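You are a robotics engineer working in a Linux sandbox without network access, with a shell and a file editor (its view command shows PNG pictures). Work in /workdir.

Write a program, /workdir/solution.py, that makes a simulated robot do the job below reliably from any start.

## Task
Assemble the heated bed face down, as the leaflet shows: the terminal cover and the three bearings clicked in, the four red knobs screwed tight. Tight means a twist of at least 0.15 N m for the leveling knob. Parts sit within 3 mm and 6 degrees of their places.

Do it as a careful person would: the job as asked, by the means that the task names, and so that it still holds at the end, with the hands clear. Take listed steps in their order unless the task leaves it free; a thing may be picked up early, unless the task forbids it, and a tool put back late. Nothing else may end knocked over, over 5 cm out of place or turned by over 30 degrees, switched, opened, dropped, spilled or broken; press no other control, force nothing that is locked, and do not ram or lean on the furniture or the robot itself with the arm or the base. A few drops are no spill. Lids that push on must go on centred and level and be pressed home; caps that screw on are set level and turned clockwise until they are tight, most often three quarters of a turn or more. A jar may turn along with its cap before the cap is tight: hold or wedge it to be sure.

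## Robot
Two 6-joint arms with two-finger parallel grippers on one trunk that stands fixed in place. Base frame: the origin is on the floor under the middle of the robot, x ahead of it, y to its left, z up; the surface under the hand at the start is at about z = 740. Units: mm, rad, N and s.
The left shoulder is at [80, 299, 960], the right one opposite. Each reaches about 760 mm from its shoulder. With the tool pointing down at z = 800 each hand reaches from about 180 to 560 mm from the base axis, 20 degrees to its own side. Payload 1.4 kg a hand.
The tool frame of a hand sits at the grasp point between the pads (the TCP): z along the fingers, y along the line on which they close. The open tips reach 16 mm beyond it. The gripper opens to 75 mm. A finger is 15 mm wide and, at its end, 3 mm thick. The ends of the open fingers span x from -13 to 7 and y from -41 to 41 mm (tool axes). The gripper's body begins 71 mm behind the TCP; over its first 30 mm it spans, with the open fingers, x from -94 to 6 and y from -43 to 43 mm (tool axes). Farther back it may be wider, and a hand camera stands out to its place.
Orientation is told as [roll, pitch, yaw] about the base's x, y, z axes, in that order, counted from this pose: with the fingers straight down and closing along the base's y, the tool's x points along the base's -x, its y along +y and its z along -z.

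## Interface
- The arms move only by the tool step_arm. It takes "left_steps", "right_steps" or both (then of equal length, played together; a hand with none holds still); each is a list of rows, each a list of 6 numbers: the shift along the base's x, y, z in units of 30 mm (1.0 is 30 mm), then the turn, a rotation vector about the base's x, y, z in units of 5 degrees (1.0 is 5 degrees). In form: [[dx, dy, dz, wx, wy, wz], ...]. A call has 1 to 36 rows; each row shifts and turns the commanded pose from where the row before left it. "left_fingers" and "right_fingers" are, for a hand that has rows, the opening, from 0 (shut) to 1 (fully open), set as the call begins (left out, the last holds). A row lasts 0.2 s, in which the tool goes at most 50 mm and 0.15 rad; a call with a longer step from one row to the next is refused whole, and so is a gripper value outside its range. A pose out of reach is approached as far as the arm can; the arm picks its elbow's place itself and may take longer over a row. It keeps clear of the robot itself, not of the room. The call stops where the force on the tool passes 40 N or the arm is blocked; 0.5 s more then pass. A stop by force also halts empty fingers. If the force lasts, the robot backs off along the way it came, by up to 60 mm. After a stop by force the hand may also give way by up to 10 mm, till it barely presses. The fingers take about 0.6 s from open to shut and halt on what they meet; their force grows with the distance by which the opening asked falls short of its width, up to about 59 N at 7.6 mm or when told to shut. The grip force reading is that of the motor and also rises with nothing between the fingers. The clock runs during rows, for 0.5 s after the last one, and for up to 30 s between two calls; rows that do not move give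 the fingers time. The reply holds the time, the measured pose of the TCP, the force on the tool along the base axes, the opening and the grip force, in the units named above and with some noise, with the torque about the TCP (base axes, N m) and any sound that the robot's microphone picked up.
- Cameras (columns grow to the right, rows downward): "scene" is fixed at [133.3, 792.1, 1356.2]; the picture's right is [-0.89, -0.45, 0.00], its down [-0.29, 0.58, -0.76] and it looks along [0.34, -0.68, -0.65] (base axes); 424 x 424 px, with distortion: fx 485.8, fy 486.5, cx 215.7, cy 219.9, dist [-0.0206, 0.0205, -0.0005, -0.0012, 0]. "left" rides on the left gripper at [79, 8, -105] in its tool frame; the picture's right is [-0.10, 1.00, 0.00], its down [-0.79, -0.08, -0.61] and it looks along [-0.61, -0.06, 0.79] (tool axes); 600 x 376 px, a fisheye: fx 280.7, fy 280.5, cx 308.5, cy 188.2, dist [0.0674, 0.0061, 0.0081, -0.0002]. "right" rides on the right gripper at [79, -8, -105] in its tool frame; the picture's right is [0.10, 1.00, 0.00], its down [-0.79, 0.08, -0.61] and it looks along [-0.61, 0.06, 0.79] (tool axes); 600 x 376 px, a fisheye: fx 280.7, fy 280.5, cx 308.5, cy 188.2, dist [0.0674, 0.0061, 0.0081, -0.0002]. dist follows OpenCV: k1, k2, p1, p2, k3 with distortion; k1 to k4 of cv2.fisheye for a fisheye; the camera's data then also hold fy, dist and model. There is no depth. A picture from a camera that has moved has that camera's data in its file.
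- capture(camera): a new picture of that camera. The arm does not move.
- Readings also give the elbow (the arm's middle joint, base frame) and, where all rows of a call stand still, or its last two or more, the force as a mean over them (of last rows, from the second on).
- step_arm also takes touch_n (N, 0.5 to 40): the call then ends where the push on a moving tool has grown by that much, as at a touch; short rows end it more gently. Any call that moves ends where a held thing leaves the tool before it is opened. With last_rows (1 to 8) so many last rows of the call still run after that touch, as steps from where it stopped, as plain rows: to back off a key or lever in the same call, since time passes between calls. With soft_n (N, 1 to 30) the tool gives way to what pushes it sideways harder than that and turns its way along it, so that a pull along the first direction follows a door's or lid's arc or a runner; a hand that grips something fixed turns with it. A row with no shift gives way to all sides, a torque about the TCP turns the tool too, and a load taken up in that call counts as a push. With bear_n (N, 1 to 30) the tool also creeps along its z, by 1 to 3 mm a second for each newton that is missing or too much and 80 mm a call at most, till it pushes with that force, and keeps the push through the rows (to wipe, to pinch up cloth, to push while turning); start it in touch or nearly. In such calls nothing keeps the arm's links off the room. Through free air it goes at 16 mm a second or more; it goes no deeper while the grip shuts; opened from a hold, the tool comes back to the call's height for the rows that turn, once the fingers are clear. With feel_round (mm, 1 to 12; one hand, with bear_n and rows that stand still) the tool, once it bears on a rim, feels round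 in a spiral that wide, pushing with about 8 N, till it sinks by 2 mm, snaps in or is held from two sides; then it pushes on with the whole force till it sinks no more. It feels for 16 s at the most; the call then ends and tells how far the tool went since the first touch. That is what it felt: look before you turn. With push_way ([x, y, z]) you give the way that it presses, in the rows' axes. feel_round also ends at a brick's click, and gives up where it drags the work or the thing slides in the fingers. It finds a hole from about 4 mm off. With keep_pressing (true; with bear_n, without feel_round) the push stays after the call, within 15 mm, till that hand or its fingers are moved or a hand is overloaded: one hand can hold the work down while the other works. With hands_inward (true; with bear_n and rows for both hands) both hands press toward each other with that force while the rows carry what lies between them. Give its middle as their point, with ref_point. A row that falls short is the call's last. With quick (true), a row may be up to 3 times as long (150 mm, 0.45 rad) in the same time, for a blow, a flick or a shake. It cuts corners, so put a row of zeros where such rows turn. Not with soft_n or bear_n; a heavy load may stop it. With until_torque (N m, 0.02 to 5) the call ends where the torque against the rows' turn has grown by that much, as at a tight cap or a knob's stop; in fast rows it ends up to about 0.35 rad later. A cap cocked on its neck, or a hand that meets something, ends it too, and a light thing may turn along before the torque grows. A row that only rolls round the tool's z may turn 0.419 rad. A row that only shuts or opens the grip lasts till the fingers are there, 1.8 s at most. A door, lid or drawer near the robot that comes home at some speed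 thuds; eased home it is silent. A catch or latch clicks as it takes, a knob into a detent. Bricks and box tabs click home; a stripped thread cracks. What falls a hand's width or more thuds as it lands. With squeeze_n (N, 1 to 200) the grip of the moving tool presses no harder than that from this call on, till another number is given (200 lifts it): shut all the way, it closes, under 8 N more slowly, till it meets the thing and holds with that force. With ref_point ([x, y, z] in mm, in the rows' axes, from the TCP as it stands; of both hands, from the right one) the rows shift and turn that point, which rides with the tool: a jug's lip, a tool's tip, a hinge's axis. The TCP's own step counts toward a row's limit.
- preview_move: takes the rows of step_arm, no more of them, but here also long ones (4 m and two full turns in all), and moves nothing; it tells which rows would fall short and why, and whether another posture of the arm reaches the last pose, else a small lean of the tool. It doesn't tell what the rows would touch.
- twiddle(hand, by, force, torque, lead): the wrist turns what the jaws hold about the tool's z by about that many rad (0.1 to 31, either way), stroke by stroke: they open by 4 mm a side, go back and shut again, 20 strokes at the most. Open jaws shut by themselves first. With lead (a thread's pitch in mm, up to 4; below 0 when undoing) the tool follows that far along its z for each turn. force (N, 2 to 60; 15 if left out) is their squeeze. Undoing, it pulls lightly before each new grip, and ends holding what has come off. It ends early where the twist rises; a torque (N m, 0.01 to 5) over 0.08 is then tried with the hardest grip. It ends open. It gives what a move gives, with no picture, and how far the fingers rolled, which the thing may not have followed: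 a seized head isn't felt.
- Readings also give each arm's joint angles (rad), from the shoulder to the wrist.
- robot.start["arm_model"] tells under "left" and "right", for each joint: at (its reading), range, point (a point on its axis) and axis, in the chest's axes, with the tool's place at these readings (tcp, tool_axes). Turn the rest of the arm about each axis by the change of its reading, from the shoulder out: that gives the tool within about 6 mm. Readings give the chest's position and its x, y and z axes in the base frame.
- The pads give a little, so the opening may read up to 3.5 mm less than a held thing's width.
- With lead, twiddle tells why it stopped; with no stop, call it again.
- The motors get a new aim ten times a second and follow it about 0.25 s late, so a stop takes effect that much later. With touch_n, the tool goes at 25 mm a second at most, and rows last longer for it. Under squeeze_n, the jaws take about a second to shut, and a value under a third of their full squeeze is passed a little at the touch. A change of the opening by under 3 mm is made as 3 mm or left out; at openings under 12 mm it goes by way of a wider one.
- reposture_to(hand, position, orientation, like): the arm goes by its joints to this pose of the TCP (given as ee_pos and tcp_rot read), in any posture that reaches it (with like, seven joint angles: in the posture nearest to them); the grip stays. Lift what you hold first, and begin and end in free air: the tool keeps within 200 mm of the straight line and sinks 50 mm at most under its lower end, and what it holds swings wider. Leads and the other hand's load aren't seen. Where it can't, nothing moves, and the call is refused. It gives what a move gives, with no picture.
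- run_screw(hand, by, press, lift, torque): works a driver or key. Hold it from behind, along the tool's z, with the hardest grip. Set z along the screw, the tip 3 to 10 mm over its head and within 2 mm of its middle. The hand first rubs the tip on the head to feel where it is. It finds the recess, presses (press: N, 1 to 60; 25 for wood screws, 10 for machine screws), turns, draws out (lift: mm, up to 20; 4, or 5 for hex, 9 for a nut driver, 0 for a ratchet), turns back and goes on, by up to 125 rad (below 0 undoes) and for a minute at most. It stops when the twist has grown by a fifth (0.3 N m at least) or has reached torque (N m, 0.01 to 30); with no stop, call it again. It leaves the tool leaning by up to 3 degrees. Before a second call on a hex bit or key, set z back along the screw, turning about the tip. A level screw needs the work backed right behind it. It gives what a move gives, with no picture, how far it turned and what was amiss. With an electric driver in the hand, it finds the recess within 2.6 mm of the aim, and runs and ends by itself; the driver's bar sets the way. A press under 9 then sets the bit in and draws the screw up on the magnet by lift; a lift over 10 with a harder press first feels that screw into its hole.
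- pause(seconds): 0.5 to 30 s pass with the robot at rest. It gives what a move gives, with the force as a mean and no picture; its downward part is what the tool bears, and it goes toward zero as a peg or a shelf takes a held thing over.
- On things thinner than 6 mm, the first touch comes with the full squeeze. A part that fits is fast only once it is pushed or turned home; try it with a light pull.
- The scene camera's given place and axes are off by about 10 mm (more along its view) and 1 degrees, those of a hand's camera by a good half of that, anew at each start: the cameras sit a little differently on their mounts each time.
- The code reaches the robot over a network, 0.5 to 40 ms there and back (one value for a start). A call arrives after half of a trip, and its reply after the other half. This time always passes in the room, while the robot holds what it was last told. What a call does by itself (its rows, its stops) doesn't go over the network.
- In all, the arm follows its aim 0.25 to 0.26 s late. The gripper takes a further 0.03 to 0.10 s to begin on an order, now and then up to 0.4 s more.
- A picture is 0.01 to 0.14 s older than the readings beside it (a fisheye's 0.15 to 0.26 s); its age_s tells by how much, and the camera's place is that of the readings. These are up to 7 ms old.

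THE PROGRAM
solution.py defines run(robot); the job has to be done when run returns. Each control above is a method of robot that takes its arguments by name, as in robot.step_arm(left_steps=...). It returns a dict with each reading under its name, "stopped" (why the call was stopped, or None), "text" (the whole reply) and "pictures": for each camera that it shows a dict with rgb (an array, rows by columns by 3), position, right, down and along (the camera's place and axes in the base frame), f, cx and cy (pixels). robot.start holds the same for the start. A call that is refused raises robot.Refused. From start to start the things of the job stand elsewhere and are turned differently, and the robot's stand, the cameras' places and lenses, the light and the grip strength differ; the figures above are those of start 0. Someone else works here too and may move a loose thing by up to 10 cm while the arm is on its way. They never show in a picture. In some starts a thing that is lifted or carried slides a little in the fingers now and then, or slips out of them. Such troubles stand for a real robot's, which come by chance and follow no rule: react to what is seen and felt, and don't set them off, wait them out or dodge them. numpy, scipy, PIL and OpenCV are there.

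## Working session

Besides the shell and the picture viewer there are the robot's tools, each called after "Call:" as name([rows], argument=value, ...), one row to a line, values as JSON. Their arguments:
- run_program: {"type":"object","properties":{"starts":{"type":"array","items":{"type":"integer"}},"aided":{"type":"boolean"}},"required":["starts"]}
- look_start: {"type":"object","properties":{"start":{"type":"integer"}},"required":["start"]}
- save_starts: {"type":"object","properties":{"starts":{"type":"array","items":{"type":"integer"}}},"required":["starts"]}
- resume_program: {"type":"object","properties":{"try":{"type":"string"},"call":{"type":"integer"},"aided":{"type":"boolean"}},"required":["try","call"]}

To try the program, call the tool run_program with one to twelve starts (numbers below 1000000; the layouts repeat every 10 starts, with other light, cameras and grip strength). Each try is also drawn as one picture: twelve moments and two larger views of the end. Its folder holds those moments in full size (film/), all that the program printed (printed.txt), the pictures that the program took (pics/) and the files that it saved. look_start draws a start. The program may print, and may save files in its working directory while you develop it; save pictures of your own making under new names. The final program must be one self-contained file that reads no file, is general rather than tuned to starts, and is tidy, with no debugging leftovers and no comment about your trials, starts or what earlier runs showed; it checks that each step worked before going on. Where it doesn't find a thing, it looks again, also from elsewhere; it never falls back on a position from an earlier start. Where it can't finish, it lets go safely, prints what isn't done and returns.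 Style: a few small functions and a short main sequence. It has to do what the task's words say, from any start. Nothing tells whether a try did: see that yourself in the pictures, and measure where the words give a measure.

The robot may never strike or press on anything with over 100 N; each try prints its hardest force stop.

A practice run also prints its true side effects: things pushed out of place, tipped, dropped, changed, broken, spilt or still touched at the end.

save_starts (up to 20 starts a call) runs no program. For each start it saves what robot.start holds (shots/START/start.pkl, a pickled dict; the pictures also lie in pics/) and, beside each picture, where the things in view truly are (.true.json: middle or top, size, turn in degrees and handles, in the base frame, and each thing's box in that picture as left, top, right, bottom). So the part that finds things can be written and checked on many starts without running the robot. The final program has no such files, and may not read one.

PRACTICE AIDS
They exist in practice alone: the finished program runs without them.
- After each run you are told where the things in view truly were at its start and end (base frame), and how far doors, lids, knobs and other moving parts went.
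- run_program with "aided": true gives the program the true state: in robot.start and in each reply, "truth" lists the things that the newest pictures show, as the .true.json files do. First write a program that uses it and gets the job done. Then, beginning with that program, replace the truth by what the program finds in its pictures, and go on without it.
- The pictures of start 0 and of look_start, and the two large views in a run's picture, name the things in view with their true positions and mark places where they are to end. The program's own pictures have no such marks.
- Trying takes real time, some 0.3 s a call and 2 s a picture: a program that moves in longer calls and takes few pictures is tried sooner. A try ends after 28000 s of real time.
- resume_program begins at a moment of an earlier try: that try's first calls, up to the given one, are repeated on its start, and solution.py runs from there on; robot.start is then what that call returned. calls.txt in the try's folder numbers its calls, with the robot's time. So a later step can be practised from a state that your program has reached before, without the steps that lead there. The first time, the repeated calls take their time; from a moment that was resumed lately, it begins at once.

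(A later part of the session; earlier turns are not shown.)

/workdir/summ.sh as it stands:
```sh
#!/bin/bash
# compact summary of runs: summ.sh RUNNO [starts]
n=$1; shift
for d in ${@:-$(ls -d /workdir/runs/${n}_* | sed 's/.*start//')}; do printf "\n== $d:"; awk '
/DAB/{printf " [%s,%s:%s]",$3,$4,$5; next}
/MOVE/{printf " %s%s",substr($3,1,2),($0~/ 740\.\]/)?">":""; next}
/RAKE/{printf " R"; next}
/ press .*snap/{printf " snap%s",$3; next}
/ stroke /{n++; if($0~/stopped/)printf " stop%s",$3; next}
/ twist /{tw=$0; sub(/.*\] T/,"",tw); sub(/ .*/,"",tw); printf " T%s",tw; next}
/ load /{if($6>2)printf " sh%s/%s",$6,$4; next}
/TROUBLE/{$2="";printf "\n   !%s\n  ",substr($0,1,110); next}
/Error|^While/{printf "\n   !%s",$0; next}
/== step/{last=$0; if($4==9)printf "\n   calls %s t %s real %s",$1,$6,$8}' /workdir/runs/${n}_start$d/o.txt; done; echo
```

Call:
run_program(starts=[50,51,52,53,54,55,56,57,58,59,64,66], aided=true)

```text
start 50: the program ran to its end; ended at 2600 s after 1610 calls; force stops 0; side effects: none; picture: runs/055_start50/film.png
truly, at the start (base frame, mm): heated bed middle [470.0, 100.0, 763.0], turned -90.0 degrees; silicone spacer middle [638.0, 140.0, 749.0], turned -167.0 degrees; silicone spacer middle [310.0, 474.0, 749.0], turned 56.0 degrees; silicone spacer middle [471.0, 228.0, 749.0], turned -121.0 degrees; silicone spacer middle [309.0, 434.0, 749.0], turned 115.0 degrees; bed carriage middle [441.0, -232.0, 752.0], turned -83.0 degrees; terminal cover middle [523.0, 428.0, 747.0], turned 69.0 degrees; linear bearing middle [402.0, 329.0, 747.0], turned -77.0 degrees; linear bearing middle [315.0, 232.0, 747.0], turned -21.0 degrees; linear bearing middle [602.0, 303.0, 747.0], turned -72.0 degrees; leveling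 knob middle [331.0, 20.0, 746.0], turned 42.0 degrees; leveling knob middle [534.0, -90.0, 746.0], turned 155.0 degrees; leveling knob middle [459.0, -67.0, 746.0], turned 168.0 degrees; leveling knob middle [296.0, -202.0, 746.0], turned -168.0 degrees; bearing rest middle [505.0, 310.0, 748.0], turned -90.0 degrees
truly, at the end (base frame, mm): heated bed middle [406.0, -5.0, 763.0], turned -92.0 degrees; silicone spacer middle [483.0, 67.0, 753.0], turned -173.0 degrees; silicone spacer middle [328.0, -77.0, 753.0], turned -32.0 degrees; silicone spacer middle [478.0, -82.0, 753.0], turned -163.0 degrees; silicone spacer middle [333.0, 73.0, 753.0], turned 37.0 degrees; bed carriage middle [405.0, -5.0, 774.0], turned -92.0 degrees; terminal cover middle [481.0, -8.0, 751.0], turned 87.0 degrees; linear bearing middle [369.0, -3.0, 775.0], turned -92.0 degrees; linear bearing middle [441.0, -34.0, 775.0], turned -92.0 degrees; linear bearing middle [442.0, 22.0, 775.0], turned -92.0 degrees; leveling knob middle [483.0, 67.0, 771.0], turned 0.0 degrees; leveling knob middle [478.0, -83.0, 771.0], turned 133.0 degrees; leveling knob middle [329.0, -78.0, 771.0], turned 138.0 degrees; leveling knob middle [333.0, 72.0, 771.0], turned -162.0 degrees; bearing rest middle [505.0, 310.0, 748.0], turned -90.0 degrees

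start 51: the program ran to its end; ended at 2125 s after 1199 calls; force stops 0; side effects: none; picture: runs/055_start51/film.png
truly, at the start (base frame, mm): heated bed middle [540.0, -9.0, 763.0], turned 77.0 degrees; silicone spacer middle [607.0, 400.0, 749.0], turned -14.0 degrees; silicone spacer middle [358.0, -14.0, 749.0], turned 17.0 degrees; silicone spacer middle [600.0, 344.0, 749.0], turned 135.0 degrees; silicone spacer middle [573.0, 306.0, 749.0], turned 19.0 degrees; bed carriage middle [579.0, -224.0, 752.0], turned -90.0 degrees; terminal cover middle [395.0, 58.0, 747.0], turned 84.0 degrees; linear bearing middle [374.0, 162.0, 747.0], turned -106.0 degrees; linear bearing middle [445.0, 144.0, 747.0], turned -135.0 degrees; linear bearing middle [369.0, 236.0, 747.0], turned -62.0 degrees; leveling knob middle [345.0, -361.0, 746.0], turned -176.0 degrees; leveling knob middle [601.0, -388.0, 746.0], turned 51.0 degrees; leveling knob middle [409.0, -329.0, 746.0], turned 164.0 degrees; leveling knob middle [419.0, -441.0, 746.0], turned -25.0 degrees; bearing rest middle [555.0, 210.0, 748.0], turned -90.0 degrees
truly, at the end (base frame, mm): heated bed middle [437.0, 6.0, 763.0], turned 90.0 degrees; silicone spacer middle [512.0, 81.0, 753.0], turned -59.0 degrees; silicone spacer middle [361.0, -69.0, 753.0], turned 21.0 degrees; silicone spacer middle [512.0, -69.0, 753.0], turned 89.0 degrees; silicone spacer middle [362.0, 82.0, 753.0], turned -23.0 degrees; bed carriage middle [437.0, 5.0, 774.0], turned 90.0 degrees; terminal cover middle [362.0, 6.0, 751.0], turned 89.0 degrees; linear bearing middle [401.0, 34.0, 775.0], turned -90.0 degrees; linear bearing middle [473.0, 5.0, 775.0], turned 90.0 degrees; linear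 bearing middle [401.0, -22.0, 775.0], turned -90.0 degrees; leveling knob middle [363.0, 81.0, 771.0], turned -146.0 degrees; leveling knob middle [362.0, -69.0, 771.0], turned 62.0 degrees; leveling knob middle [512.0, -70.0, 771.0], turned 165.0 degrees; leveling knob middle [513.0, 80.0, 771.0], turned 18.0 degrees; bearing rest middle [555.0, 210.0, 748.0], turned -90.0 degrees

start 52: the program ran to its end; ended at 2447 s after 1448 calls; force stops 0; side effects: none; picture: runs/055_start52/film.png
truly, at the start (base frame, mm): heated bed middle [491.0, -29.0, 763.0], turned 98.0 degrees; silicone spacer middle [372.0, 509.0, 749.0], turned -85.0 degrees; silicone spacer middle [299.0, 209.0, 749.0], turned -88.0 degrees; silicone spacer middle [359.0, 83.0, 749.0], turned -148.0 degrees; silicone spacer middle [307.0, 264.0, 749.0], turned -77.0 degrees; bed carriage middle [529.0, -297.0, 752.0], turned 86.0 degrees; terminal cover middle [707.0, 310.0, 747.0], turned -122.0 degrees; linear bearing middle [442.0, 404.0, 747.0], turned -148.0 degrees; linear bearing middle [396.0, 146.0, 747.0], turned 75.0 degrees; linear bearing middle [563.0, 153.0, 747.0], turned -155.0 degrees; leveling knob middle [352.0, -35.0, 746.0], turned 91.0 degrees; leveling knob middle [421.0, -466.0, 746.0], turned -44.0 degrees; leveling knob middle [332.0, -407.0, 746.0], turned -25.0 degrees; leveling knob middle [371.0, -304.0, 746.0], turned -35.0 degrees; bearing rest middle [505.0, 260.0, 748.0], turned -90.0 degrees; leaflet middle [739.0, -7.0, 873.0], turned -90.0 degrees
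truly, at the end (base frame, mm): heated bed middle [431.0, 0.0, 763.0], turned 88.0 degrees; silicone spacer middle [508.0, 74.0, 753.0], turned -149.0 degrees; silicone spacer middle [354.0, -72.0, 753.0], turned -130.0 degrees; silicone spacer middle [505.0, -77.0, 753.0], turned -176.0 degrees; silicone spacer middle [358.0, 78.0, 753.0], turned -105.0 degrees; bed carriage middle [431.0, 0.0, 774.0], turned 89.0 degrees; terminal cover middle [356.0, 2.0, 751.0], turned -92.0 degrees; linear bearing middle [394.0, -27.0, 775.0], turned 88.0 degrees; linear bearing middle [467.0, 0.0, 775.0], turned 88.0 degrees; linear bearing middle [395.0, 29.0, 775.0], turned 89.0 degrees; leveling knob middle [508.0, 73.0, 771.0], turned 90.0 degrees; leveling knob middle [354.0, -73.0, 771.0], turned -14.0 degrees; leveling knob middle [358.0, 77.0, 771.0], turned 20.0 degrees; leveling knob middle [504.0, -77.0, 771.0], turned -25.0 degrees; bearing rest middle [505.0, 260.0, 748.0], turned -90.0 degrees

start 53: the program ran to its end; ended at 2550 s after 1684 calls; force stops 0; side effects: none; picture: runs/055_start53/film.png
truly, at the start (base frame, mm): heated bed middle [572.0, -37.0, 763.0], turned -82.0 degrees; silicone spacer middle [421.0, 130.0, 749.0], turned -67.0 degrees; silicone spacer middle [467.0, 146.0, 749.0], turned -139.0 degrees; silicone spacer middle [414.0, 12.0, 749.0], turned 19.0 degrees; silicone spacer middle [432.0, -44.0, 749.0], turned -24.0 degrees; bed carriage middle [579.0, -269.0, 752.0], turned 77.0 degrees; terminal cover middle [421.0, -97.0, 747.0], turned -122.0 degrees; linear bearing middle [722.0, 110.0, 747.0], turned -3.0 degrees; linear bearing middle [536.0, 235.0, 747.0], turned 32.0 degrees; linear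 bearing middle [699.0, -14.0, 747.0], turned 98.0 degrees; leveling knob middle [574.0, -452.0, 746.0], turned -16.0 degrees; leveling knob middle [473.0, -416.0, 746.0], turned 126.0 degrees; leveling knob middle [493.0, -496.0, 746.0], turned -53.0 degrees; leveling knob middle [424.0, -329.0, 746.0], turned 91.0 degrees; bearing rest middle [605.0, 160.0, 748.0], turned -90.0 degrees
truly, at the end (base frame, mm): heated bed middle [436.0, 0.0, 763.0], turned -91.0 degrees; silicone spacer middle [361.0, 77.0, 753.0], turned -81.0 degrees; silicone spacer middle [511.0, 75.0, 753.0], turned -147.0 degrees; silicone spacer middle [511.0, -76.0, 753.0], turned 1.0 degrees; silicone spacer middle [360.0, -75.0, 753.0], turned -22.0 degrees; bed carriage middle [435.0, 0.0, 774.0], turned -91.0 degrees; terminal cover middle [511.0, -1.0, 751.0], turned -90.0 degrees; linear bearing middle [470.0, -28.0, 775.0], turned 90.0 degrees; linear bearing middle [399.0, 1.0, 775.0], turned -91.0 degrees; linear bearing middle [534.0, -42.0, 747.0], turned 94.0 degrees; leveling knob middle [574.0, -452.0, 746.0], turned -16.0 degrees; leveling knob middle [473.0, -416.0, 746.0], turned 126.0 degrees; leveling knob middle [493.0, -496.0, 746.0], turned -53.0 degrees; leveling knob middle [424.0, -329.0, 746.0], turned 91.0 degrees; bearing rest middle [570.0, 165.0, 748.0], turned -91.0 degrees
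    if NT[0]>=ABORT[0]: raise SystemExit('abort')
                        ^^^^^^^^^^^^^^^^^^^^^^^^^
SystemExit: abort

start 54: the program ran to its end; ended at 2520 s after 1490 calls; force stops 0; side effects: none; picture: runs/055_start54/film.png
truly, at the start (base frame, mm): heated bed middle [545.0, -28.0, 763.0], turned -90.0 degrees; silicone spacer middle [411.0, 218.0, 749.0], turned 41.0 degrees; silicone spacer middle [463.0, 98.0, 749.0], turned 13.0 degrees; silicone spacer middle [492.0, 144.0, 749.0], turned -36.0 degrees; silicone spacer middle [425.0, 179.0, 749.0], turned 24.0 degrees; bed carriage middle [546.0, -289.0, 752.0], turned -111.0 degrees; terminal cover middle [372.0, 283.0, 747.0], turned -175.0 degrees; linear bearing middle [436.0, 325.0, 747.0], turned 43.0 degrees; linear bearing middle [651.0, 112.0, 747.0], turned -121.0 degrees; linear bearing middle [675.0, -64.0, 747.0], turned -78.0 degrees; leveling knob middle [379.0, -347.0, 746.0], turned -131.0 degrees; leveling knob middle [381.0, -275.0, 746.0], turned -170.0 degrees; leveling knob middle [392.0, -66.0, 746.0], turned 36.0 degrees; leveling knob middle [390.0, -141.0, 746.0], turned 136.0 degrees; bearing rest middle [555.0, 210.0, 748.0], turned -90.0 degrees
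truly, at the end (base frame, mm): heated bed middle [434.0, 1.0, 763.0], turned -92.0 degrees; silicone spacer middle [361.0, 79.0, 753.0], turned 14.0 degrees; silicone spacer middle [506.0, -77.0, 753.0], turned -9.0 degrees; silicone spacer middle [356.0, -71.0, 753.0], turned -71.0 degrees; silicone spacer middle [511.0, 73.0, 753.0], turned 22.0 degrees; bed carriage middle [433.0, 1.0, 774.0], turned -92.0 degrees; terminal cover middle [509.0, -2.0, 751.0], turned -93.0 degrees; linear bearing middle [397.0, 2.0, 775.0], turned -92.0 degrees; linear bearing middle [468.0, -29.0, 775.0], turned -92.0 degrees; linear bearing middle [470.0, 27.0, 775.0], turned -92.0 degrees; leveling knob middle [356.0, -72.0, 771.0], turned -122.0 degrees; leveling knob middle [506.0, -77.0, 771.0], turned -162.0 degrees; leveling knob middle [361.0, 78.0, 771.0], turned 30.0 degrees; leveling knob middle [511.0, 73.0, 771.0], turned 136.0 degrees; bearing rest middle [555.0, 210.0, 748.0], turned -90.0 degrees

start 55: the program ran to its end; ended at 3227 s after 2042 calls; force stops 0; side effects: none; picture: runs/055_start55/film.png
truly, at the start (base frame, mm): heated bed middle [487.0, 27.0, 763.0], turned -87.0 degrees; silicone spacer middle [634.0, 118.0, 749.0], turned -51.0 degrees; silicone spacer middle [568.0, 281.0, 749.0], turned 52.0 degrees; silicone spacer middle [481.0, 307.0, 749.0], turned -106.0 degrees; silicone spacer middle [648.0, 284.0, 749.0], turned 2.0 degrees; bed carriage middle [556.0, -353.0, 752.0], turned 92.0 degrees; terminal cover middle [427.0, 198.0, 747.0], turned -153.0 degrees; linear bearing middle [412.0, 311.0, 747.0], turned 4.0 degrees; linear bearing middle [675.0, -41.0, 747.0], turned -145.0 degrees; linear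 bearing middle [521.0, 352.0, 747.0], turned -25.0 degrees; leveling knob middle [359.0, -392.0, 746.0], turned 80.0 degrees; leveling knob middle [424.0, -507.0, 746.0], turned 31.0 degrees; leveling knob middle [547.0, -120.0, 746.0], turned -63.0 degrees; leveling knob middle [366.0, -302.0, 746.0], turned -163.0 degrees; bearing rest middle [555.0, 210.0, 748.0], turned -90.0 degrees
truly, at the end (base frame, mm): heated bed middle [425.0, -9.0, 763.0], turned -91.0 degrees; silicone spacer middle [500.0, 66.0, 753.0], turned -62.0 degrees; silicone spacer middle [499.0, -85.0, 753.0], turned 5.0 degrees; silicone spacer middle [349.0, -83.0, 753.0], turned -150.0 degrees; silicone spacer middle [351.0, 68.0, 753.0], turned -28.0 degrees; bed carriage middle [425.0, -8.0, 774.0], turned -90.0 degrees; terminal cover middle [500.0, -9.0, 751.0], turned -91.0 degrees; linear bearing middle [389.0, -8.0, 775.0], turned -90.0 degrees; linear bearing middle [461.0, 20.0, 775.0], turned 91.0 degrees; linear bearing middle [460.0, -36.0, 775.0], turned -90.0 degrees; leveling knob middle [499.0, -84.0, 771.0], turned 90.0 degrees; leveling knob middle [500.0, 66.0, 771.0], turned 80.0 degrees; leveling knob middle [349.0, -83.0, 771.0], turned -66.0 degrees; leveling knob middle [350.0, 67.0, 771.0], turned -147.0 degrees; bearing rest middle [555.0, 210.0, 748.0], turned -90.0 degrees

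start 56: the program ran to its end; ended at 2572 s after 2111 calls; force stops 0; side effects: bed bearing0 is still touched; picture: runs/055_start56/film.png
truly, at the start (base frame, mm): heated bed middle [470.0, 50.0, 763.0], turned -90.0 degrees; silicone spacer middle [641.0, 74.0, 749.0], turned -131.0 degrees; silicone spacer middle [665.0, 220.0, 749.0], turned -114.0 degrees; silicone spacer middle [309.0, 322.0, 749.0], turned 127.0 degrees; silicone spacer middle [436.0, 326.0, 749.0], turned 76.0 degrees; bed carriage middle [538.0, -144.0, 752.0], turned 2.0 degrees; terminal cover middle [312.0, 162.0, 747.0], turned -20.0 degrees; linear bearing middle [628.0, 156.0, 747.0], turned -142.0 degrees; linear bearing middle [379.0, 214.0, 747.0], turned 7.0 degrees; linear bearing middle [513.0, 404.0, 747.0], turned -2.0 degrees; leveling knob middle [312.0, 7.0, 746.0], turned -138.0 degrees; leveling knob middle [319.0, -106.0, 746.0], turned -41.0 degrees; leveling knob middle [401.0, -214.0, 746.0], turned 31.0 degrees; leveling knob middle [544.0, -339.0, 746.0], turned 66.0 degrees; bearing rest middle [505.0, 260.0, 748.0], turned -90.0 degrees
truly, at the end (base frame, mm): heated bed middle [428.0, 40.0, 763.0], turned -88.0 degrees; silicone spacer middle [501.0, 117.0, 753.0], turned -151.0 degrees; silicone spacer middle [350.0, 113.0, 753.0], turned -143.0 degrees; silicone spacer middle [356.0, -37.0, 753.0], turned 66.0 degrees; silicone spacer middle [506.0, -32.0, 753.0], turned 28.0 degrees; bed carriage middle [428.0, 39.0, 774.0], turned -88.0 degrees; terminal cover middle [503.0, 42.0, 751.0], turned 92.0 degrees; linear bearing middle [463.0, 68.0, 775.0], turned -87.0 degrees; linear bearing middle [392.0, 37.0, 775.0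], turned -88.0 degrees; linear bearing middle [465.0, 12.0, 775.0], turned -88.0 degrees; leveling knob middle [407.0, -97.0, 746.0], turned -166.0 degrees; leveling knob middle [319.0, -106.0, 746.0], turned -41.0 degrees; leveling knob middle [401.0, -214.0, 746.0], turned 31.0 degrees; leveling knob middle [544.0, -339.0, 746.0], turned 66.0 degrees; bearing rest middle [505.0, 260.0, 748.0], turned -90.0 degrees; leaflet middle [774.0, -60.0, 873.0], turned -92.0 degrees
    if NT[0]>=ABORT[0]: raise SystemExit('abort')
                        ^^^^^^^^^^^^^^^^^^^^^^^^^
SystemExit: abort

start 57: the program ran to its end; ended at 2610 s after 1657 calls; force stops 0; side effects: none; picture: runs/055_start57/film.png
truly, at the start (base frame, mm): heated bed middle [443.0, -16.0, 763.0], turned 178.0 degrees; silicone spacer middle [437.0, 234.0, 749.0], turned -150.0 degrees; silicone spacer middle [500.0, 264.0, 749.0], turned 34.0 degrees; silicone spacer middle [388.0, 221.0, 749.0], turned -48.0 degrees; silicone spacer middle [366.0, 275.0, 749.0], turned 81.0 degrees; bed carriage middle [458.0, -311.0, 752.0], turned 93.0 degrees; terminal cover middle [376.0, 132.0, 747.0], turned 19.0 degrees; linear bearing middle [585.0, 59.0, 747.0], turned 95.0 degrees; linear bearing middle [629.0, 125.0, 747.0], turned -100.0 degrees; linear bearing middle [637.0, 214.0, 747.0], turned -89.0 degrees; leveling knob middle [579.0, -35.0, 746.0], turned -91.0 degrees; leveling knob middle [292.0, -70.0, 746.0], turned -11.0 degrees; leveling knob middle [326.0, -226.0, 746.0], turned 143.0 degrees; leveling knob middle [368.0, -481.0, 746.0], turned -21.0 degrees; bearing rest middle [505.0, 160.0, 748.0], turned -90.0 degrees
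truly, at the end (base frame, mm): heated bed middle [429.0, -10.0, 763.0], turned 175.0 degrees; silicone spacer middle [348.0, -78.0, 753.0], turned 173.0 degrees; silicone spacer middle [509.0, 59.0, 753.0], turned 0.0 degrees; silicone spacer middle [497.0, -91.0, 753.0], turned -128.0 degrees; silicone spacer middle [360.0, 72.0, 753.0], turned 47.0 degrees; bed carriage middle [428.0, -10.0, 774.0], turned 175.0 degrees; terminal cover middle [423.0, -85.0, 751.0], turned -5.0 degrees; linear bearing middle [398.0, -44.0, 775.0], turned -4.0 degrees; linear bearing middle [453.0, -48.0, 775.0], turned 175.0 degrees; linear bearing middle [431.0, 26.0, 775.0], turned -5.0 degrees; leveling knob middle [348.0, -79.0, 771.0], turned -112.0 degrees; leveling knob middle [510.0, 59.0, 771.0], turned -30.0 degrees; leveling knob middle [498.0, -91.0, 771.0], turned 123.0 degrees; leveling knob middle [360.0, 71.0, 771.0], turned 18.0 degrees; bearing rest middle [505.0, 160.0, 748.0], turned -90.0 degrees

start 58: the program ran to its end; ended at 345 s after 232 calls; force stops 0; side effects: none; picture: runs/055_start58/film.png
truly, at the start (base frame, mm): heated bed middle [568.0, -71.0, 763.0], turned 18.0 degrees; silicone spacer middle [414.0, -269.0, 749.0], turned -28.0 degrees; silicone spacer middle [399.0, 18.0, 749.0], turned -81.0 degrees; silicone spacer middle [666.0, 153.0, 749.0], turned -147.0 degrees; silicone spacer middle [556.0, 262.0, 749.0], turned -85.0 degrees; bed carriage middle [574.0, -303.0, 752.0], turned 96.0 degrees; terminal cover middle [423.0, 248.0, 747.0], turned 98.0 degrees; linear bearing middle [416.0, 125.0, 747.0], turned -31.0 degrees; linear bearing middle [527.0, 311.0, 747.0], turned 128.0 degrees;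 linear bearing middle [668.0, 92.0, 747.0], turned -110.0 degrees; leveling knob middle [402.0, -211.0, 746.0], turned 20.0 degrees; leveling knob middle [390.0, -323.0, 746.0], turned 11.0 degrees; leveling knob middle [432.0, -537.0, 746.0], turned 6.0 degrees; leveling knob middle [372.0, -392.0, 746.0], turned 129.0 degrees
truly, at the end (base frame, mm): heated bed middle [568.0, -71.0, 763.0], turned 18.0 degrees; silicone spacer middle [414.0, -269.0, 749.0], turned -28.0 degrees; silicone spacer middle [399.0, 18.0, 749.0], turned -81.0 degrees; silicone spacer middle [666.0, 153.0, 749.0], turned -147.0 degrees; silicone spacer middle [556.0, 262.0, 749.0], turned -85.0 degrees; bed carriage middle [574.0, -303.0, 752.0], turned 96.0 degrees; terminal cover middle [423.0, 248.0, 747.0], turned 98.0 degrees; linear bearing middle [416.0, 125.0, 747.0], turned -31.0 degrees; linear bearing middle [527.0, 311.0, 747.0], turned 128.0 degrees; linear bearing middle [668.0, 92.0, 747.0], turned -110.0 degrees; leveling knob middle [402.0, -211.0, 746.0], turned 20.0 degrees; leveling knob middle [390.0, -323.0, 746.0], turned 11.0 degrees; leveling knob middle [432.0, -537.0, 746.0], turned 6.0 degrees; leveling knob middle [372.0, -392.0, 746.0], turned 129.0 degrees; bearing rest middle [555.0, 160.0, 748.0], turned -90.0 degrees
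    if NT[0]>=ABORT[0]: raise SystemExit('abort')
                        ^^^^^^^^^^^^^^^^^^^^^^^^^
SystemExit: abort

start 59: the program ran to its end; ended at 2115 s after 1201 calls; force stops 0; side effects: none; picture: runs/055_start59/film.png
truly, at the start (base frame, mm): heated bed middle [489.0, -45.0, 763.0], turned 101.0 degrees; silicone spacer middle [541.0, 341.0, 749.0], turned -161.0 degrees; silicone spacer middle [298.0, -14.0, 749.0], turned -160.0 degrees; silicone spacer middle [406.0, 257.0, 749.0], turned 162.0 degrees; silicone spacer middle [448.0, 284.0, 749.0], turned 43.0 degrees; bed carriage middle [508.0, -361.0, 752.0], turned 7.0 degrees; terminal cover middle [453.0, 240.0, 747.0], turned 81.0 degrees; linear bearing middle [330.0, 158.0, 747.0], turned -127.0 degrees; linear bearing middle [591.0, 153.0, 747.0], turned -68.0 degrees; linear bearing middle [409.0, 110.0, 747.0], turned -60.0 degrees; leveling knob middle [320.0, 44.0, 746.0], turned -151.0 degrees; leveling knob middle [388.0, -220.0, 746.0], turned -5.0 degrees; leveling knob middle [304.0, -124.0, 746.0], turned 59.0 degrees; leveling knob middle [452.0, -541.0, 746.0], turned 22.0 degrees; bearing rest middle [505.0, 160.0, 748.0], turned -90.0 degrees
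truly, at the end (base frame, mm): heated bed middle [431.0, -5.0, 763.0], turned 88.0 degrees; silicone spacer middle [359.0, 73.0, 753.0], turned 154.0 degrees; silicone spacer middle [503.0, -83.0, 753.0], turned -175.0 degrees; silicone spacer middle [354.0, -77.0, 753.0], turned 114.0 degrees; silicone spacer middle [509.0, 68.0, 753.0], turned 13.0 degrees; bed carriage middle [431.0, -5.0, 774.0], turned 88.0 degrees; terminal cover middle [356.0, -3.0, 751.0], turned 89.0 degrees; linear bearing middle [467.0, -7.0, 775.0], turned -92.0 degrees; linear bearing middle [396.0, 24.0, 775.0], turned -92.0 degrees; linear bearing middle [394.0, -32.0, 775.0], turned -92.0 degrees; leveling knob middle [509.0, 67.0, 771.0], turned -151.0 degrees; leveling knob middle [354.0, -78.0, 771.0], turned -5.0 degrees; leveling knob middle [504.0, -83.0, 771.0], turned 29.0 degrees; leveling knob middle [359.0, 72.0, 771.0], turned 78.0 degrees; bearing rest middle [505.0, 160.0, 748.0], turned -90.0 degrees

start 64: the program ran to its end; ended at 3045 s after 1948 calls; force stops 0; side effects: none; picture: runs/055_start64/film.png
truly, at the start (base frame, mm): heated bed middle [545.0, -29.0, 763.0], turned -90.0 degrees; silicone spacer middle [411.0, 218.0, 749.0], turned 41.0 degrees; silicone spacer middle [463.0, 98.0, 749.0], turned 13.0 degrees; silicone spacer middle [493.0, 144.0, 749.0], turned -36.0 degrees; silicone spacer middle [425.0, 179.0, 749.0], turned 24.0 degrees; bed carriage middle [546.0, -289.0, 752.0], turned -111.0 degrees; terminal cover middle [372.0, 282.0, 747.0], turned -175.0 degrees; linear bearing middle [436.0, 325.0, 747.0], turned 43.0 degrees; linear bearing middle [652.0, 112.0, 747.0], turned -121.0 degrees; linear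 bearing middle [675.0, -65.0, 747.0], turned -78.0 degrees; leveling knob middle [379.0, -347.0, 746.0], turned -132.0 degrees; leveling knob middle [381.0, -275.0, 746.0], turned -170.0 degrees; leveling knob middle [392.0, -66.0, 746.0], turned 36.0 degrees; leveling knob middle [390.0, -141.0, 746.0], turned 136.0 degrees; bearing rest middle [555.0, 210.0, 748.0], turned -90.0 degrees
truly, at the end (base frame, mm): heated bed middle [432.0, 4.0, 763.0], turned -92.0 degrees; silicone spacer middle [510.0, 77.0, 753.0], turned 20.0 degrees; silicone spacer middle [504.0, -74.0, 753.0], turned -12.0 degrees; silicone spacer middle [360.0, 83.0, 753.0], turned -102.0 degrees; silicone spacer middle [354.0, -67.0, 753.0], turned 3.0 degrees; bed carriage middle [432.0, 5.0, 774.0], turned -92.0 degrees; terminal cover middle [507.0, 1.0, 751.0], turned -93.0 degrees; linear bearing middle [396.0, 6.0, 775.0], turned -92.0 degrees; linear bearing middle [467.0, -25.0, 775.0], turned 88.0 degrees; linear bearing middle [469.0, 31.0, 775.0], turned -92.0 degrees; leveling knob middle [360.0, 82.0, 771.0], turned -90.0 degrees; leveling knob middle [354.0, -68.0, 771.0], turned -166.0 degrees; leveling knob middle [504.0, -74.0, 771.0], turned 6.0 degrees; leveling knob middle [510.0, 76.0, 771.0], turned 129.0 degrees; bearing rest middle [555.0, 210.0, 748.0], turned -90.0 degrees

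start 66: the program ran to its end; ended at 2494 s after 1494 calls; force stops 0; side effects: none; picture: runs/055_start66/film.png
truly, at the start (base frame, mm): heated bed middle [470.0, 50.0, 763.0], turned -90.0 degrees; silicone spacer middle [641.0, 74.0, 749.0], turned -131.0 degrees; silicone spacer middle [665.0, 220.0, 749.0], turned -114.0 degrees; silicone spacer middle [309.0, 322.0, 749.0], turned 127.0 degrees; silicone spacer middle [436.0, 326.0, 749.0], turned 76.0 degrees; bed carriage middle [538.0, -144.0, 752.0], turned 2.0 degrees; terminal cover middle [312.0, 162.0, 747.0], turned -20.0 degrees; linear bearing middle [628.0, 156.0, 747.0], turned -142.0 degrees; linear bearing middle [379.0, 214.0, 747.0], turned 7.0 degrees; linear bearing middle [513.0, 404.0, 747.0], turned -2.0 degrees; leveling knob middle [312.0, 7.0, 746.0], turned -138.0 degrees; leveling knob middle [319.0, -106.0, 746.0], turned -41.0 degrees; leveling knob middle [401.0, -214.0, 746.0], turned 31.0 degrees; leveling knob middle [544.0, -339.0, 746.0], turned 66.0 degrees; bearing rest middle [505.0, 260.0, 748.0], turned -90.0 degrees
truly, at the end (base frame, mm): heated bed middle [427.0, 49.0, 763.0], turned -89.0 degrees; silicone spacer middle [500.0, 126.0, 753.0], turned -117.0 degrees; silicone spacer middle [350.0, 123.0, 753.0], turned -146.0 degrees; silicone spacer middle [353.0, -27.0, 753.0], turned 47.0 degrees; silicone spacer middle [503.0, -24.0, 753.0], turned 26.0 degrees; bed carriage middle [426.0, 49.0, 774.0], turned -89.0 degrees; terminal cover middle [502.0, 50.0, 751.0], turned -87.0 degrees; linear bearing middle [461.0, 78.0, 775.0], turned -89.0 degrees; linear bearing middle [463.0, 22.0, 775.0], turned -89.0 degrees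; linear bearing middle [390.0, 49.0, 775.0], turned -89.0 degrees; leveling knob middle [350.0, 122.0, 771.0], turned -160.0 degrees; leveling knob middle [500.0, 125.0, 771.0], turned -45.0 degrees; leveling knob middle [503.0, -24.0, 771.0], turned 15.0 degrees; leveling knob middle [353.0, -28.0, 771.0], turned 95.0 degrees; bearing rest middle [505.0, 260.0, 748.0], turned -90.0 degrees
```

```bash
cd /workdir; sed -i 's|/ twist /{tw=.*|/ twist /{tw=$0; sub(/.*\\] T/,"",tw); sub(/ .*/,"",tw); next}\n/ locate knob/\&\&tw!=""{printf " T%s",tw; tw=""}|; s|/ stroke /{n++; if(.0~/stopped/)printf " stop%s",$3; next}|/ stroke /{next}|; s|/DAB/{printf " \[%s,%s:%s\]",$3,$4,$5; next}|/DAB/{printf "."; next}|' summ.sh; ./summ.sh 055
```

```text
== 50: kn> kn> be> co. snap22 sp. sp. sp. sp> sp. ca. be.. snap18 be. sh2.7/0.51.. sh3.0/0.35 sh2.2/0.44....
   !666  the bearing did not go on
   be. snap18 be> be sh3.8/0.51 sh3.6/0.55 sh3.5/0.63.......
   !956  the bearing did not go on
   be sh3.8/0.43. sh2.5/0.64 sh2.9/0.59... snap22 kn. kn. kn. kn. T0.48 T0.49 T0.5
   calls 1606 t 2595 real 4899
== 51: co> sp> be> co sh2.4/1.00. snap14 sp. sp.. sp sh3.3/1.00.. sp. ca. be. snap22 be.. snap22 be. snap22 kn. kn sh5.0/1.00. kn. kn. T0.43 T0.46 T0.46
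   calls 1195 t 2120 real 4032
== 52: sp> kn> be> R R
   !207  the left arm fell short of a pose
   R R co> co. snap18 sp. sp. sp. sp. ca.. be.. sh2.8/0.77.... snap22 be. snap18 be. snap22 kn
   !874  the knob is not where it should be
   kn. kn. kn. kn. T0.42 T0.49 T0.48
   calls 1444 t 2441 real 4423
== 53: co> sp>
   !144  the spacer is not where it should be
   sp> sp> be> co. snap18 sp... sp. sp... sp. ca. be. snap22 R R R R R R R R R R R R R R R R R R R R
   !1062  no good grip on the bearing was found
   R R R R R R be> be..
   !1329  the bearing did not click in
   be..... R R R R R R
   !1624  no bearing was found
  
   !1652  no bearing was found
   be
   !1684  the bearing is not where it should be
  
== 54: sp> kn> be> co. snap26 sp. sp. sp. sp. ca. be...... snap22 be> be sh3.2/0.60... R R R R be> be... snap22 kn. kn. kn. kn. T0.46 T0.46 T0.46
   calls 1486 t 2514 real 4555
== 55: be> co. snap26 sp. sp.. sp. sp
   !339  the spacer is not where it should be
   sp.. ca. be...... sh2.4/0.54.
   !592  the bearing did not go on
   be sh2.4/0.69.......
   !921  the bearing did not go on
   be sh4.2/0.31... snap22 be...... snap18 R R R R R R R R R R be> be. snap22 kn. kn. kn. kn. T0.43 T0.44 T0.44
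   calls 2038 t 3221 real 5459
== 56: kn> be> co sh3.4/0.77.. snap18 sp. sp.. sp> sp. sp> sp.. ca sh5.9/0.65. be.......
   !801  the bearing did not go on
   be.......
   !1053  the bearing did not go on
   be.......
   !1336  the bearing did not go on
   be.......
   !1576  the bearing did not go on
   be
   !1637  stopped in row 10 (left hand): the held thing left the tool; the commanded pose is now the measured one
   be. snap14 be. snap18 be> be sh2.2/0.68. sh2.9/0.43 sh3.2/0.44.. sh3.3/0.44....
   !2111  the bearing did not go on
  
== 57: be> co. snap18 sp> sp. sp. sp. sp. ca. be> be. sh2.5/0.77......
   !746  the bearing did not go on
   be.. snap18 be> be. snap18 be> be. snap18 kn. kn. kn. kn. T0.52 T0.07 T0.06 T0.08 T0.46 T0.43
   calls 1652 t 2604 real 4751
== 58:
   !37  the bed was not found
  
   !76  the bed was not found
  
   !115  the bed was not found
  
   !154  the bed was not found
  
   !193  the bed was not found
  
   !232  the bed was not found
  
== 59: be> kn> be> co. snap26 sp. sp. sp. sp. ca. be. snap22 be. snap18 be. snap18 kn. kn. kn. kn. T0.43 T0.44 T0.49
   calls 1197 t 2109 real 4093
== 64: sp> kn> be> co. snap18 sp. sp. sp. sp. ca sh5.7/0.84.......
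   !636  the carriage did not go on
   ca.......
   !942  the carriage did not go on
   ca
   !1015  the bed is not where it should be
   ca. be. snap22 be> be. snap22 R R be> be... snap22 kn. kn. kn. kn. T0.5 T0.46 T0.53
   calls 1944 t 3039 real 5277
== 66: kn> be> co. snap18 sp. sp.. sp> sp. sp> sp...... ca. be
   !583  the bearing is not where it should be
   be....... snap22 be.. snap26 be> be sh3.3/0.21. sh5.2/0.21.. snap22 kn. kn. kn. kn sh3.1/0.99. T0.52 T0.45 T0.45
   calls 1490 t 2488 real 4568
```

```bash
cd /workdir && cat > bsum.sh <<'E'
n=$1; shift
for s in "$@"; do printf "\n== $s"; awk '/== step 5/{p=1} /== step 6/{p=0} !p{next} /MOVE/{if($0!~/ 740\.\]/)printf "\n %s %s t%s r%s:",$1,substr($4,1,1),$8,$10}  /DAB/{printf " %s,%s:%s%s",$3,$4,$5,($0~/snap/)?"S":""} /seated/{split($3,a,",");printf " z%s%s",a[3],($0~/snap/)?"S":""} / press .*snap/{printf " snap%s",$3} /TROUBLE/{printf " !%s",$6$7$8}' runs/${n}_start$s/o.txt; done | cut -c1-200
E
bash bsum.sh 055 50 52 54 55 56 57 66
```

```text
== 50
 419 l t17 r-6: 0,0:4.6 -1,0:5.4 z-1.4 snap18
 487 l t2 r-76: 0,0:1.2 -1,0:3.8 1,0:0.8 -2,0:0.6 2,0:0.9 0,1:0.6 0,-1:0.6 !notgoon
 706 l t2 r-75: -1,1:5.0 z-1. snap18
 780 l t10 r-50: 0,0:0.0 -1,0:0.1 1,0:0.2 -2,0:0.5 2,0:0.1 0,1:-0.2 0,-1:-0.3 !notgoon
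 998 l t10 r-54: -1,1:4.2 1,-1:1.5 1,1:0.9 -1,-1:5.1 z-1.1 snap22
== 52
 573 l t10 r21: 0,0:2.6 -1,0:4.5 1,0:1.7 -2,0:4.0 2,0:2.0 0,1:5.0 z-1. snap22
 756 l t17 r-77: 0,0:5.8 z-1.9 snap18
 811 l t17 r45: 0,0:5.4 z-1.5 snap22
== 54
 507 l t6 r36: 0,0:1.7 -1,0:2.3 1,0:1.8 -2,0:2.0 2,0:1.6 0,1:5.1 z-1.2 snap22
 670 r t24 r2: 0,0:2.5 -1,0:2.6 1,0:4.9 z-0.9
 879 l t13 r-19: 0,0:2.8 -1,0:3.6 1,0:6.0 z-2.1 snap22
== 55
 459 l t6 r4: 0,0:4.6 -1,0:2.2 1,0:1.5 -2,0:2.6 2,0:0.8 0,1:3.6 0,-1:3.2 !notgoon
 635 l t6 r3: -1,1:-3.9 1,-1:-3.8 1,1:-3.8 -1,-1:-3.8 0,0:-2.7 -1,0:-3.0 1,0:-3.0 !notgoon
 971 l t10 r4: -2,0:1.6 2,0:1.5 0,1:4.7 z-0.7 snap22
 1053 l t20 r-28: 0,0:2.2 -1,0:2.3 1,0:2.8 -2,0:2.0 2,0:2.6 0,1:5.0 z-1.1 snap18
 1431 l t13 r53: 0,0:5.5 z-1.5 snap22
== 56
 581 l t13 r-11: 0,0:2.4 -1,0:3.6 1,0:3.5 -2,0:4.1 2,0:3.8 0,1:3.4 0,-1:3.2 !notgoon
 842 l t13 r-12: -1,1:1.0 1,-1:1.3 1,1:1.1 -1,-1:1.6 0,0:1.3 -1,0:2.8 1,0:3.4 !notgoon
 1094 l t10 r-12: -2,0:4.7 2,0:1.3 0,1:1.2 0,-1:1.7 -1,1:1.2 1,-1:2.0 1,1:2.7 !notgoon
 1383 l t13 r-13: -1,-1:0.8 0,0:1.4 -1,0:1.0 1,0:1.3 -2,0:4.2 2,0:2.8 0,1:2.2 !notgoon
 1621 l t13 r-14: !10(lefthand):
 1668 l t10 r-19: 0,-1:4.9 z-0.9 snap14
 1736 l t2 r24: 0,0:4.9 z-0.9 snap18
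 1811 l t6 r-72: 0,0:-0.3 -1,0:0.0 1,0:-0.5 -2,0:2.2 2,0:2.4 0,1:2.0 0,-1:2.7 !notgoon
== 57
 525 r t2 r23: 0,0:2.9 -1,0:2.8 1,0:3.8 -2,0:2.7 2,0:1.1 0,1:4.5 0,-1:1.6 !notgoon
 788 r t2 r24: -1,1:2.2 1,-1:5.3 z-1.3 snap18
 879 r t10 r22: 0,0:5.3 z-1.3 snap18
 972 l t10 r-69: 0,0:5.2 z-1.2 snap18
== 66
 578 l t10 r-10: !notwhereit
 613 l t13 r26: 0,0:3.5 -1,0:4.2 1,0:3.1 -2,0:3.8 2,0:3.1 0,1:3.7 0,-1:5.8 z-1.9 snap22
 812 l t17 r31: 0,0:1.3 -1,0:5.1 z-1.1 snap26
 893 l t2 r-64: 0,0:3.5 -1,0:4.0 1,0:6.2 z-3.3 snap22
```

```bash
cd /workdir && for f in runs/054_start4[02379]/o.txt runs/055_start5[0346]/o.txt; do awk '/ floor /{printf "%s%s(%s) ",$6,$8,$3} / press .*snap/{printf "snap | "} /did not click/{printf "NO | "}' $f; echo; done | cut -c1-250; sed -n '/^780 MOVE/,/TROUBLE/p' runs/055_start50/o.txt | cut -c1-120 | head -40
```

```text
snap | 774]t0(0.00) snap | 775]t1(0.00) 774]t1(0.00) snap | 
snap | 774]t0(0.00) snap | 774]t0(0.00) snap | 776]t5(0.00) NO | NO | NO | NO | 
snap | 774]t9(0.00) snap | 774]t135(0.00) snap | 776]t146(0.00) NO | NO | 775]t135(1.00) 776]t135(0.00) NO | NO | 775]t135(1.00) 774]t120(0.00) snap | 
snap | 776]t5(0.00) NO | NO | 747]t0(1.00) 774]t0(0.00) snap | 776]t5(0.00) NO | NO | 775]t0(1.00) 776]t5(0.00) NO | NO | 775]t0(1.00) 774]t0(0.00) 774]t0(0.00) snap | 
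snap | 775]t0(0.00) 776]t15(0.00) NO | NO | 775]t0(1.00) 776]t16(0.00) NO | NO | 775]t0(1.00) 774]t15(0.00) snap | 774]t0(0.00) snap | 
snap | 774]t0(0.00) snap | 775]t0(1.00) 774]t15(0.00) snap | 775]t0(1.00) 774]t7(0.00) snap | 
snap | 774]t0(0.00) snap | 776]t16(0.00) NO | NO | 775]t4(1.00) 774]t10(0.00) 
snap | 774]t0(0.00) snap | 774]t8(0.00) 774]t60(0.00) snap | 
snap | 747]t0(1.00) 747]t0(1.00) 747]t0(1.00) 747]t0(1.00) 747]t0(1.00) 774]t75(0.00) snap | 774]t0(0.00) snap | 
780 MOVE bearing left cost 0.9 tilt 10 roll -50 w15 [509. 236.] -> [452.  32. 767.] t 1065 real 1142
784  locate bearing [-0.3,0.7,-0.1,0.,0.,1.] 0.69 w31.0 T[500, 226, 747] y-62 t0
790  locate bearing [-0.,-0.1,0.2,0.,0.,-0.6] 0.75 w13.8 T[501, 227, 748] y-61 t1
790   hold [-0.1 -0.1 -0.2]
792   load [1.8,-0.4,0.8,-1.6,1.5,4.4] 0.51 shift 3.8 w13.8
792   look [2.9,1.7,1.,0.,0.1,0.1] 0.85 171
794   load [0.1,0.9,0.7,1.3,-0.4,0.5] 0.63 shift 0.6 w13.8
794   look [-2.4,-1.2,0.5,-0.,-0.,-0.2] 0.76 464
800   load [1.5,0.7,-0.2,2.1,2.4,4.3] 0.55 shift 3.6 w13.8
800   look [-0.7,-0.7,0.1,-0.,-0.,0.] 0.71 440
800   miss [0.85 0.68] h 2.2 -0.7,0.,0.4]
803   load [1.5,0.6,0.7,0.5,2.3,4.3] 0.63 shift 3.5 w13.8
803   look [0.,0.4,0.5,-0.,0.,0.] 0.74 451
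803   miss [1.51 0.24] h 2.6 -0.4,2.5,4.6]
816   load [0.2,0.7,0.4,0.9,0.3,0.9] 0.55 shift 0.8 w13.8
816   look [-0.6,-0.3,0.5,-0.,0.,-0.1] 0.79 427
816   miss [0.32 0.51] h 3.0 1.5,1.4,-0.1]
819  DAB 0 0 0.0 F[-4, 2, 7] T0.04 w13.8/36 dq[-1, 57, 0, 4, -2, 2]  
834   load [0.1,0.7,0.1,1.2,0.5,0.5] 0.49 shift 0.8 w13.8
834   look [0.1,-0.1,0.4,-0.,-0.,-0.1] 0.80 434
834   miss [ 0.85 -0.47] h 1.3 1.5,1.5,1.1]
847   load [0.1,0.6,0.1,1.,1.,0.4] 0.49 shift 0.8 w13.8
847   look [-0.3,-0.1,0.3,-0.,0.,0.1] 0.75 438
847   miss [ 1.04 -0.54] h 1.3 1.5,1.5,0.8]
860   load [0.1,0.4,0.2,0.6,0.2,0.8] 0.57 shift 0.7 w13.8
860   look [-0.2,-0.3,0.3,-0.,0.,0.] 0.80 420
860   miss [ 1.32 -0.24] h 1.2 1.5,1.5,0.5]
862  DAB -1 0 0.1 F[-5, 3, 5] T0.02 w13.8/36 dq[0, 47, 0, 3, -3, 0]  
875   load [0.2,0.5,0.5,0.2,0.3,0.8] 0.60 shift 0.6 w13.8
875   look [0.5,0.5,0.6,-0.,-0.,-0.] 0.76 456
875   miss [-0.54 -0.57] h 2.9 0.7,1.8,0.7]
888   load [0.,0.5,0.4,0.3,0.6,0.5] 0.57 shift 0.4 w13.8
888   look [-0.1,-0.1,0.5,-0.,-0.,-0.] 0.76 443
888   miss [-0.16 -0.11] h 3.0 0.9,1.7,0.2]
891  DAB 1 0 0.2 F[-4, 2, 7] T0.03 w13.8/36 dq[0, 57, 0, 5, 0, -1]  
902   load [0.1,0.6,0.1,1.,0.5,0.7] 0.51 shift 0.8 w13.8
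902   look [-0.3,0.2,0.5,-0.,0.,0.] 0.74 426
902   miss [ 0.55 -0.21] h 2.1 1.7,1.5,0.5]
915   load [0.,0.3,0.2,0.4,0.5,0.7] 0.50 shift 0.6 w13.8
915   look [-0.1,-0.3,0.4,-0.,-0.,0.1] 0.80 415
```

```bash
cd /workdir && sed -n '/^1621 MOVE/,/^1668 MOVE/p' runs/055_start56/o.txt | cut -c1-150; echo; awk '/== step 4/{p=1} /== step 5/{p=0} p' runs/055_start64/o.txt | grep -vE "load.*shift 0\.[0-4]" | awk '/DAB/{print last; print lastm; print; n++; next} / look /{last=$0; if(n>0)next} / miss /{lastm=$0; next} {print}' | cut -c1-110 | sed -n '1,34p'
```

```text
1621 MOVE bearing left cost 4.7 tilt 13 roll -14 w15 [499. 404.] -> [448.   9. 767.] t 1994 real 2764
1626  locate bearing [0.1,-1.7,0.,0.,0.,-1.4] 0.73 w31.3 T[514, 406, 747] y-5 t15
1634  locate bearing [-1.,0.5,-0.1,0.,0.,0.3] 0.77 w13.8 T[514, 405, 748] y-5 t13
1634   hold [ 1.   0.4 -0.1]
Trouble: stopped in row 10 (left hand): the held thing left the tool; the commanded pose is now the measured one
1637 TROUBLE stopped in row 10 (left hand): the held thing left the tool; the commanded pose is now the measured one
1666 stock bed [412.  36.] -88 be[608,156] be[499,321] be[362,211] kn[383,-215] kn[392,-98] kn[522,-344] kn[301,-105]
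1668   look [-1.2,0.,-0.4,-0.,-0.,0.2] 0.99 486
1668   floor 1.00 T[379, 214, 747] y7 t0
1668 MOVE bearing left cost 5.9 tilt 10 roll -19 w15 [499. 321.] -> [448.   9. 767.] t 2071 real 2835

373 == step 4 t 555 real 455
373 MOVE carriage right cost 1.2 tilt 17 roll -18 w34 [ 542. -296.] -> [429.  -1. 762.] t 513 real 455
378  locate carriage [-1.6,-1.6,1.2,-0.,0.1,0.] 0.91 w50.1 T[546, -289, 752] y-111 t0
390  locate carriage [-0.6,-0.1,1.,-0.1,0.1,0.2] 0.87 w33.5 T[545, -290, 753] y-111 t0
390   hold [ 0.2 -0.3 -1.1]
392   load [-0.2,-0.,-4.3,0.1,0.1,0.] 0.84 shift 5.7 w33.4
392   look [1.4,-2.6,-0.1,0.,-0.,-0.4] 0.98 663
394   look [0.1,2.4,0.,0.,0.,0.1] 0.70 93
408   look [-0.,-0.1,0.4,0.,0.,0.2] 0.96 226
408   look [-0.,-0.1,0.4,0.,0.,0.2] 0.96 226
408   miss [-0.05  0.01] h 2.8 0.4,-0.2,-0.2]
410  DAB 0 0 -0.5 F[-2, -2, 4] T-0.02 w33.4/57 dq[-1, 45, -1, 1, 2, 2]  
425   load [-0.1,0.,-0.,0.,0.4,0.1] 0.92 shift 0.5 w33.4
438   load [-0.1,0.,-0.1,0.,0.4,0.1] 0.90 shift 0.5 w33.4
451   load [-0.2,0.,0.1,-0.,0.4,0.1] 0.90 shift 0.6 w33.4
451   look [-0.,-0.,0.2,0.,0.,-0.] 0.97 233
451   miss [ 0.4  -0.39] h 1.3 0.2,0.,-0.]
453  DAB -1 0 -0.3 F[-2, 0, 6] T-0.04 w33.4/57 dq[0, 48, 0, 0, 3, -3]  
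468   load [-0.2,0.,0.,-0.1,0.4,0.1] 0.89 shift 0.5 w33.4
481   load [-0.2,0.,-0.,-0.,0.5,0.1] 0.91 shift 0.6 w33.4
494   load [-0.2,-0.,-0.,-0.,0.6,0.] 0.91 shift 0.7 w33.4
494   look [-0.,0.1,0.3,0.,0.,0.] 0.97 222
494   miss [-0.76 -0.5 ] h 1.2 0.2,-0.3,0.1]
496  DAB 1 0 -0.5 F[-1, 0, 7] T0.01 w33.4/56 dq[0, 49, 0, -5, 0, 0]  
511   load [-0.2,-0.,-0.,-0.1,0.6,0.] 0.92 shift 0.7 w33.4
524   load [-0.2,-0.,0.,-0.,0.6,0.1] 0.91 shift 0.7 w33.4
537   load [-0.2,-0.,-0.,-0.,0.6,0.1] 0.92 shift 0.7 w33.4
537   look [-0.,-0.2,0.3,0.,0.,0.] 0.96 234
537   miss [ 1.42 -0.76] h 1.2 0.3,-0.2,0.2]
539  DAB -2 0 -0.1 F[-4, -3, 6] T-0.04 w33.4/57 dq[0, 48, 0, 0, 8, -3]  
554   load [-0.4,-0.,0.1,-0.1,0.7,0.1] 0.90 shift 0.9 w33.4
567   load [-0.3,-0.,0.1,-0.1,0.7,0.1] 0.90 shift 0.9 w33.4
580   load [-0.4,-0.,0.1,-0.1,0.8,0.1] 0.89 shift 1.0 w33.4
580   look [-0.,0.,0.2,0.,0.,-0.] 0.96 229
```

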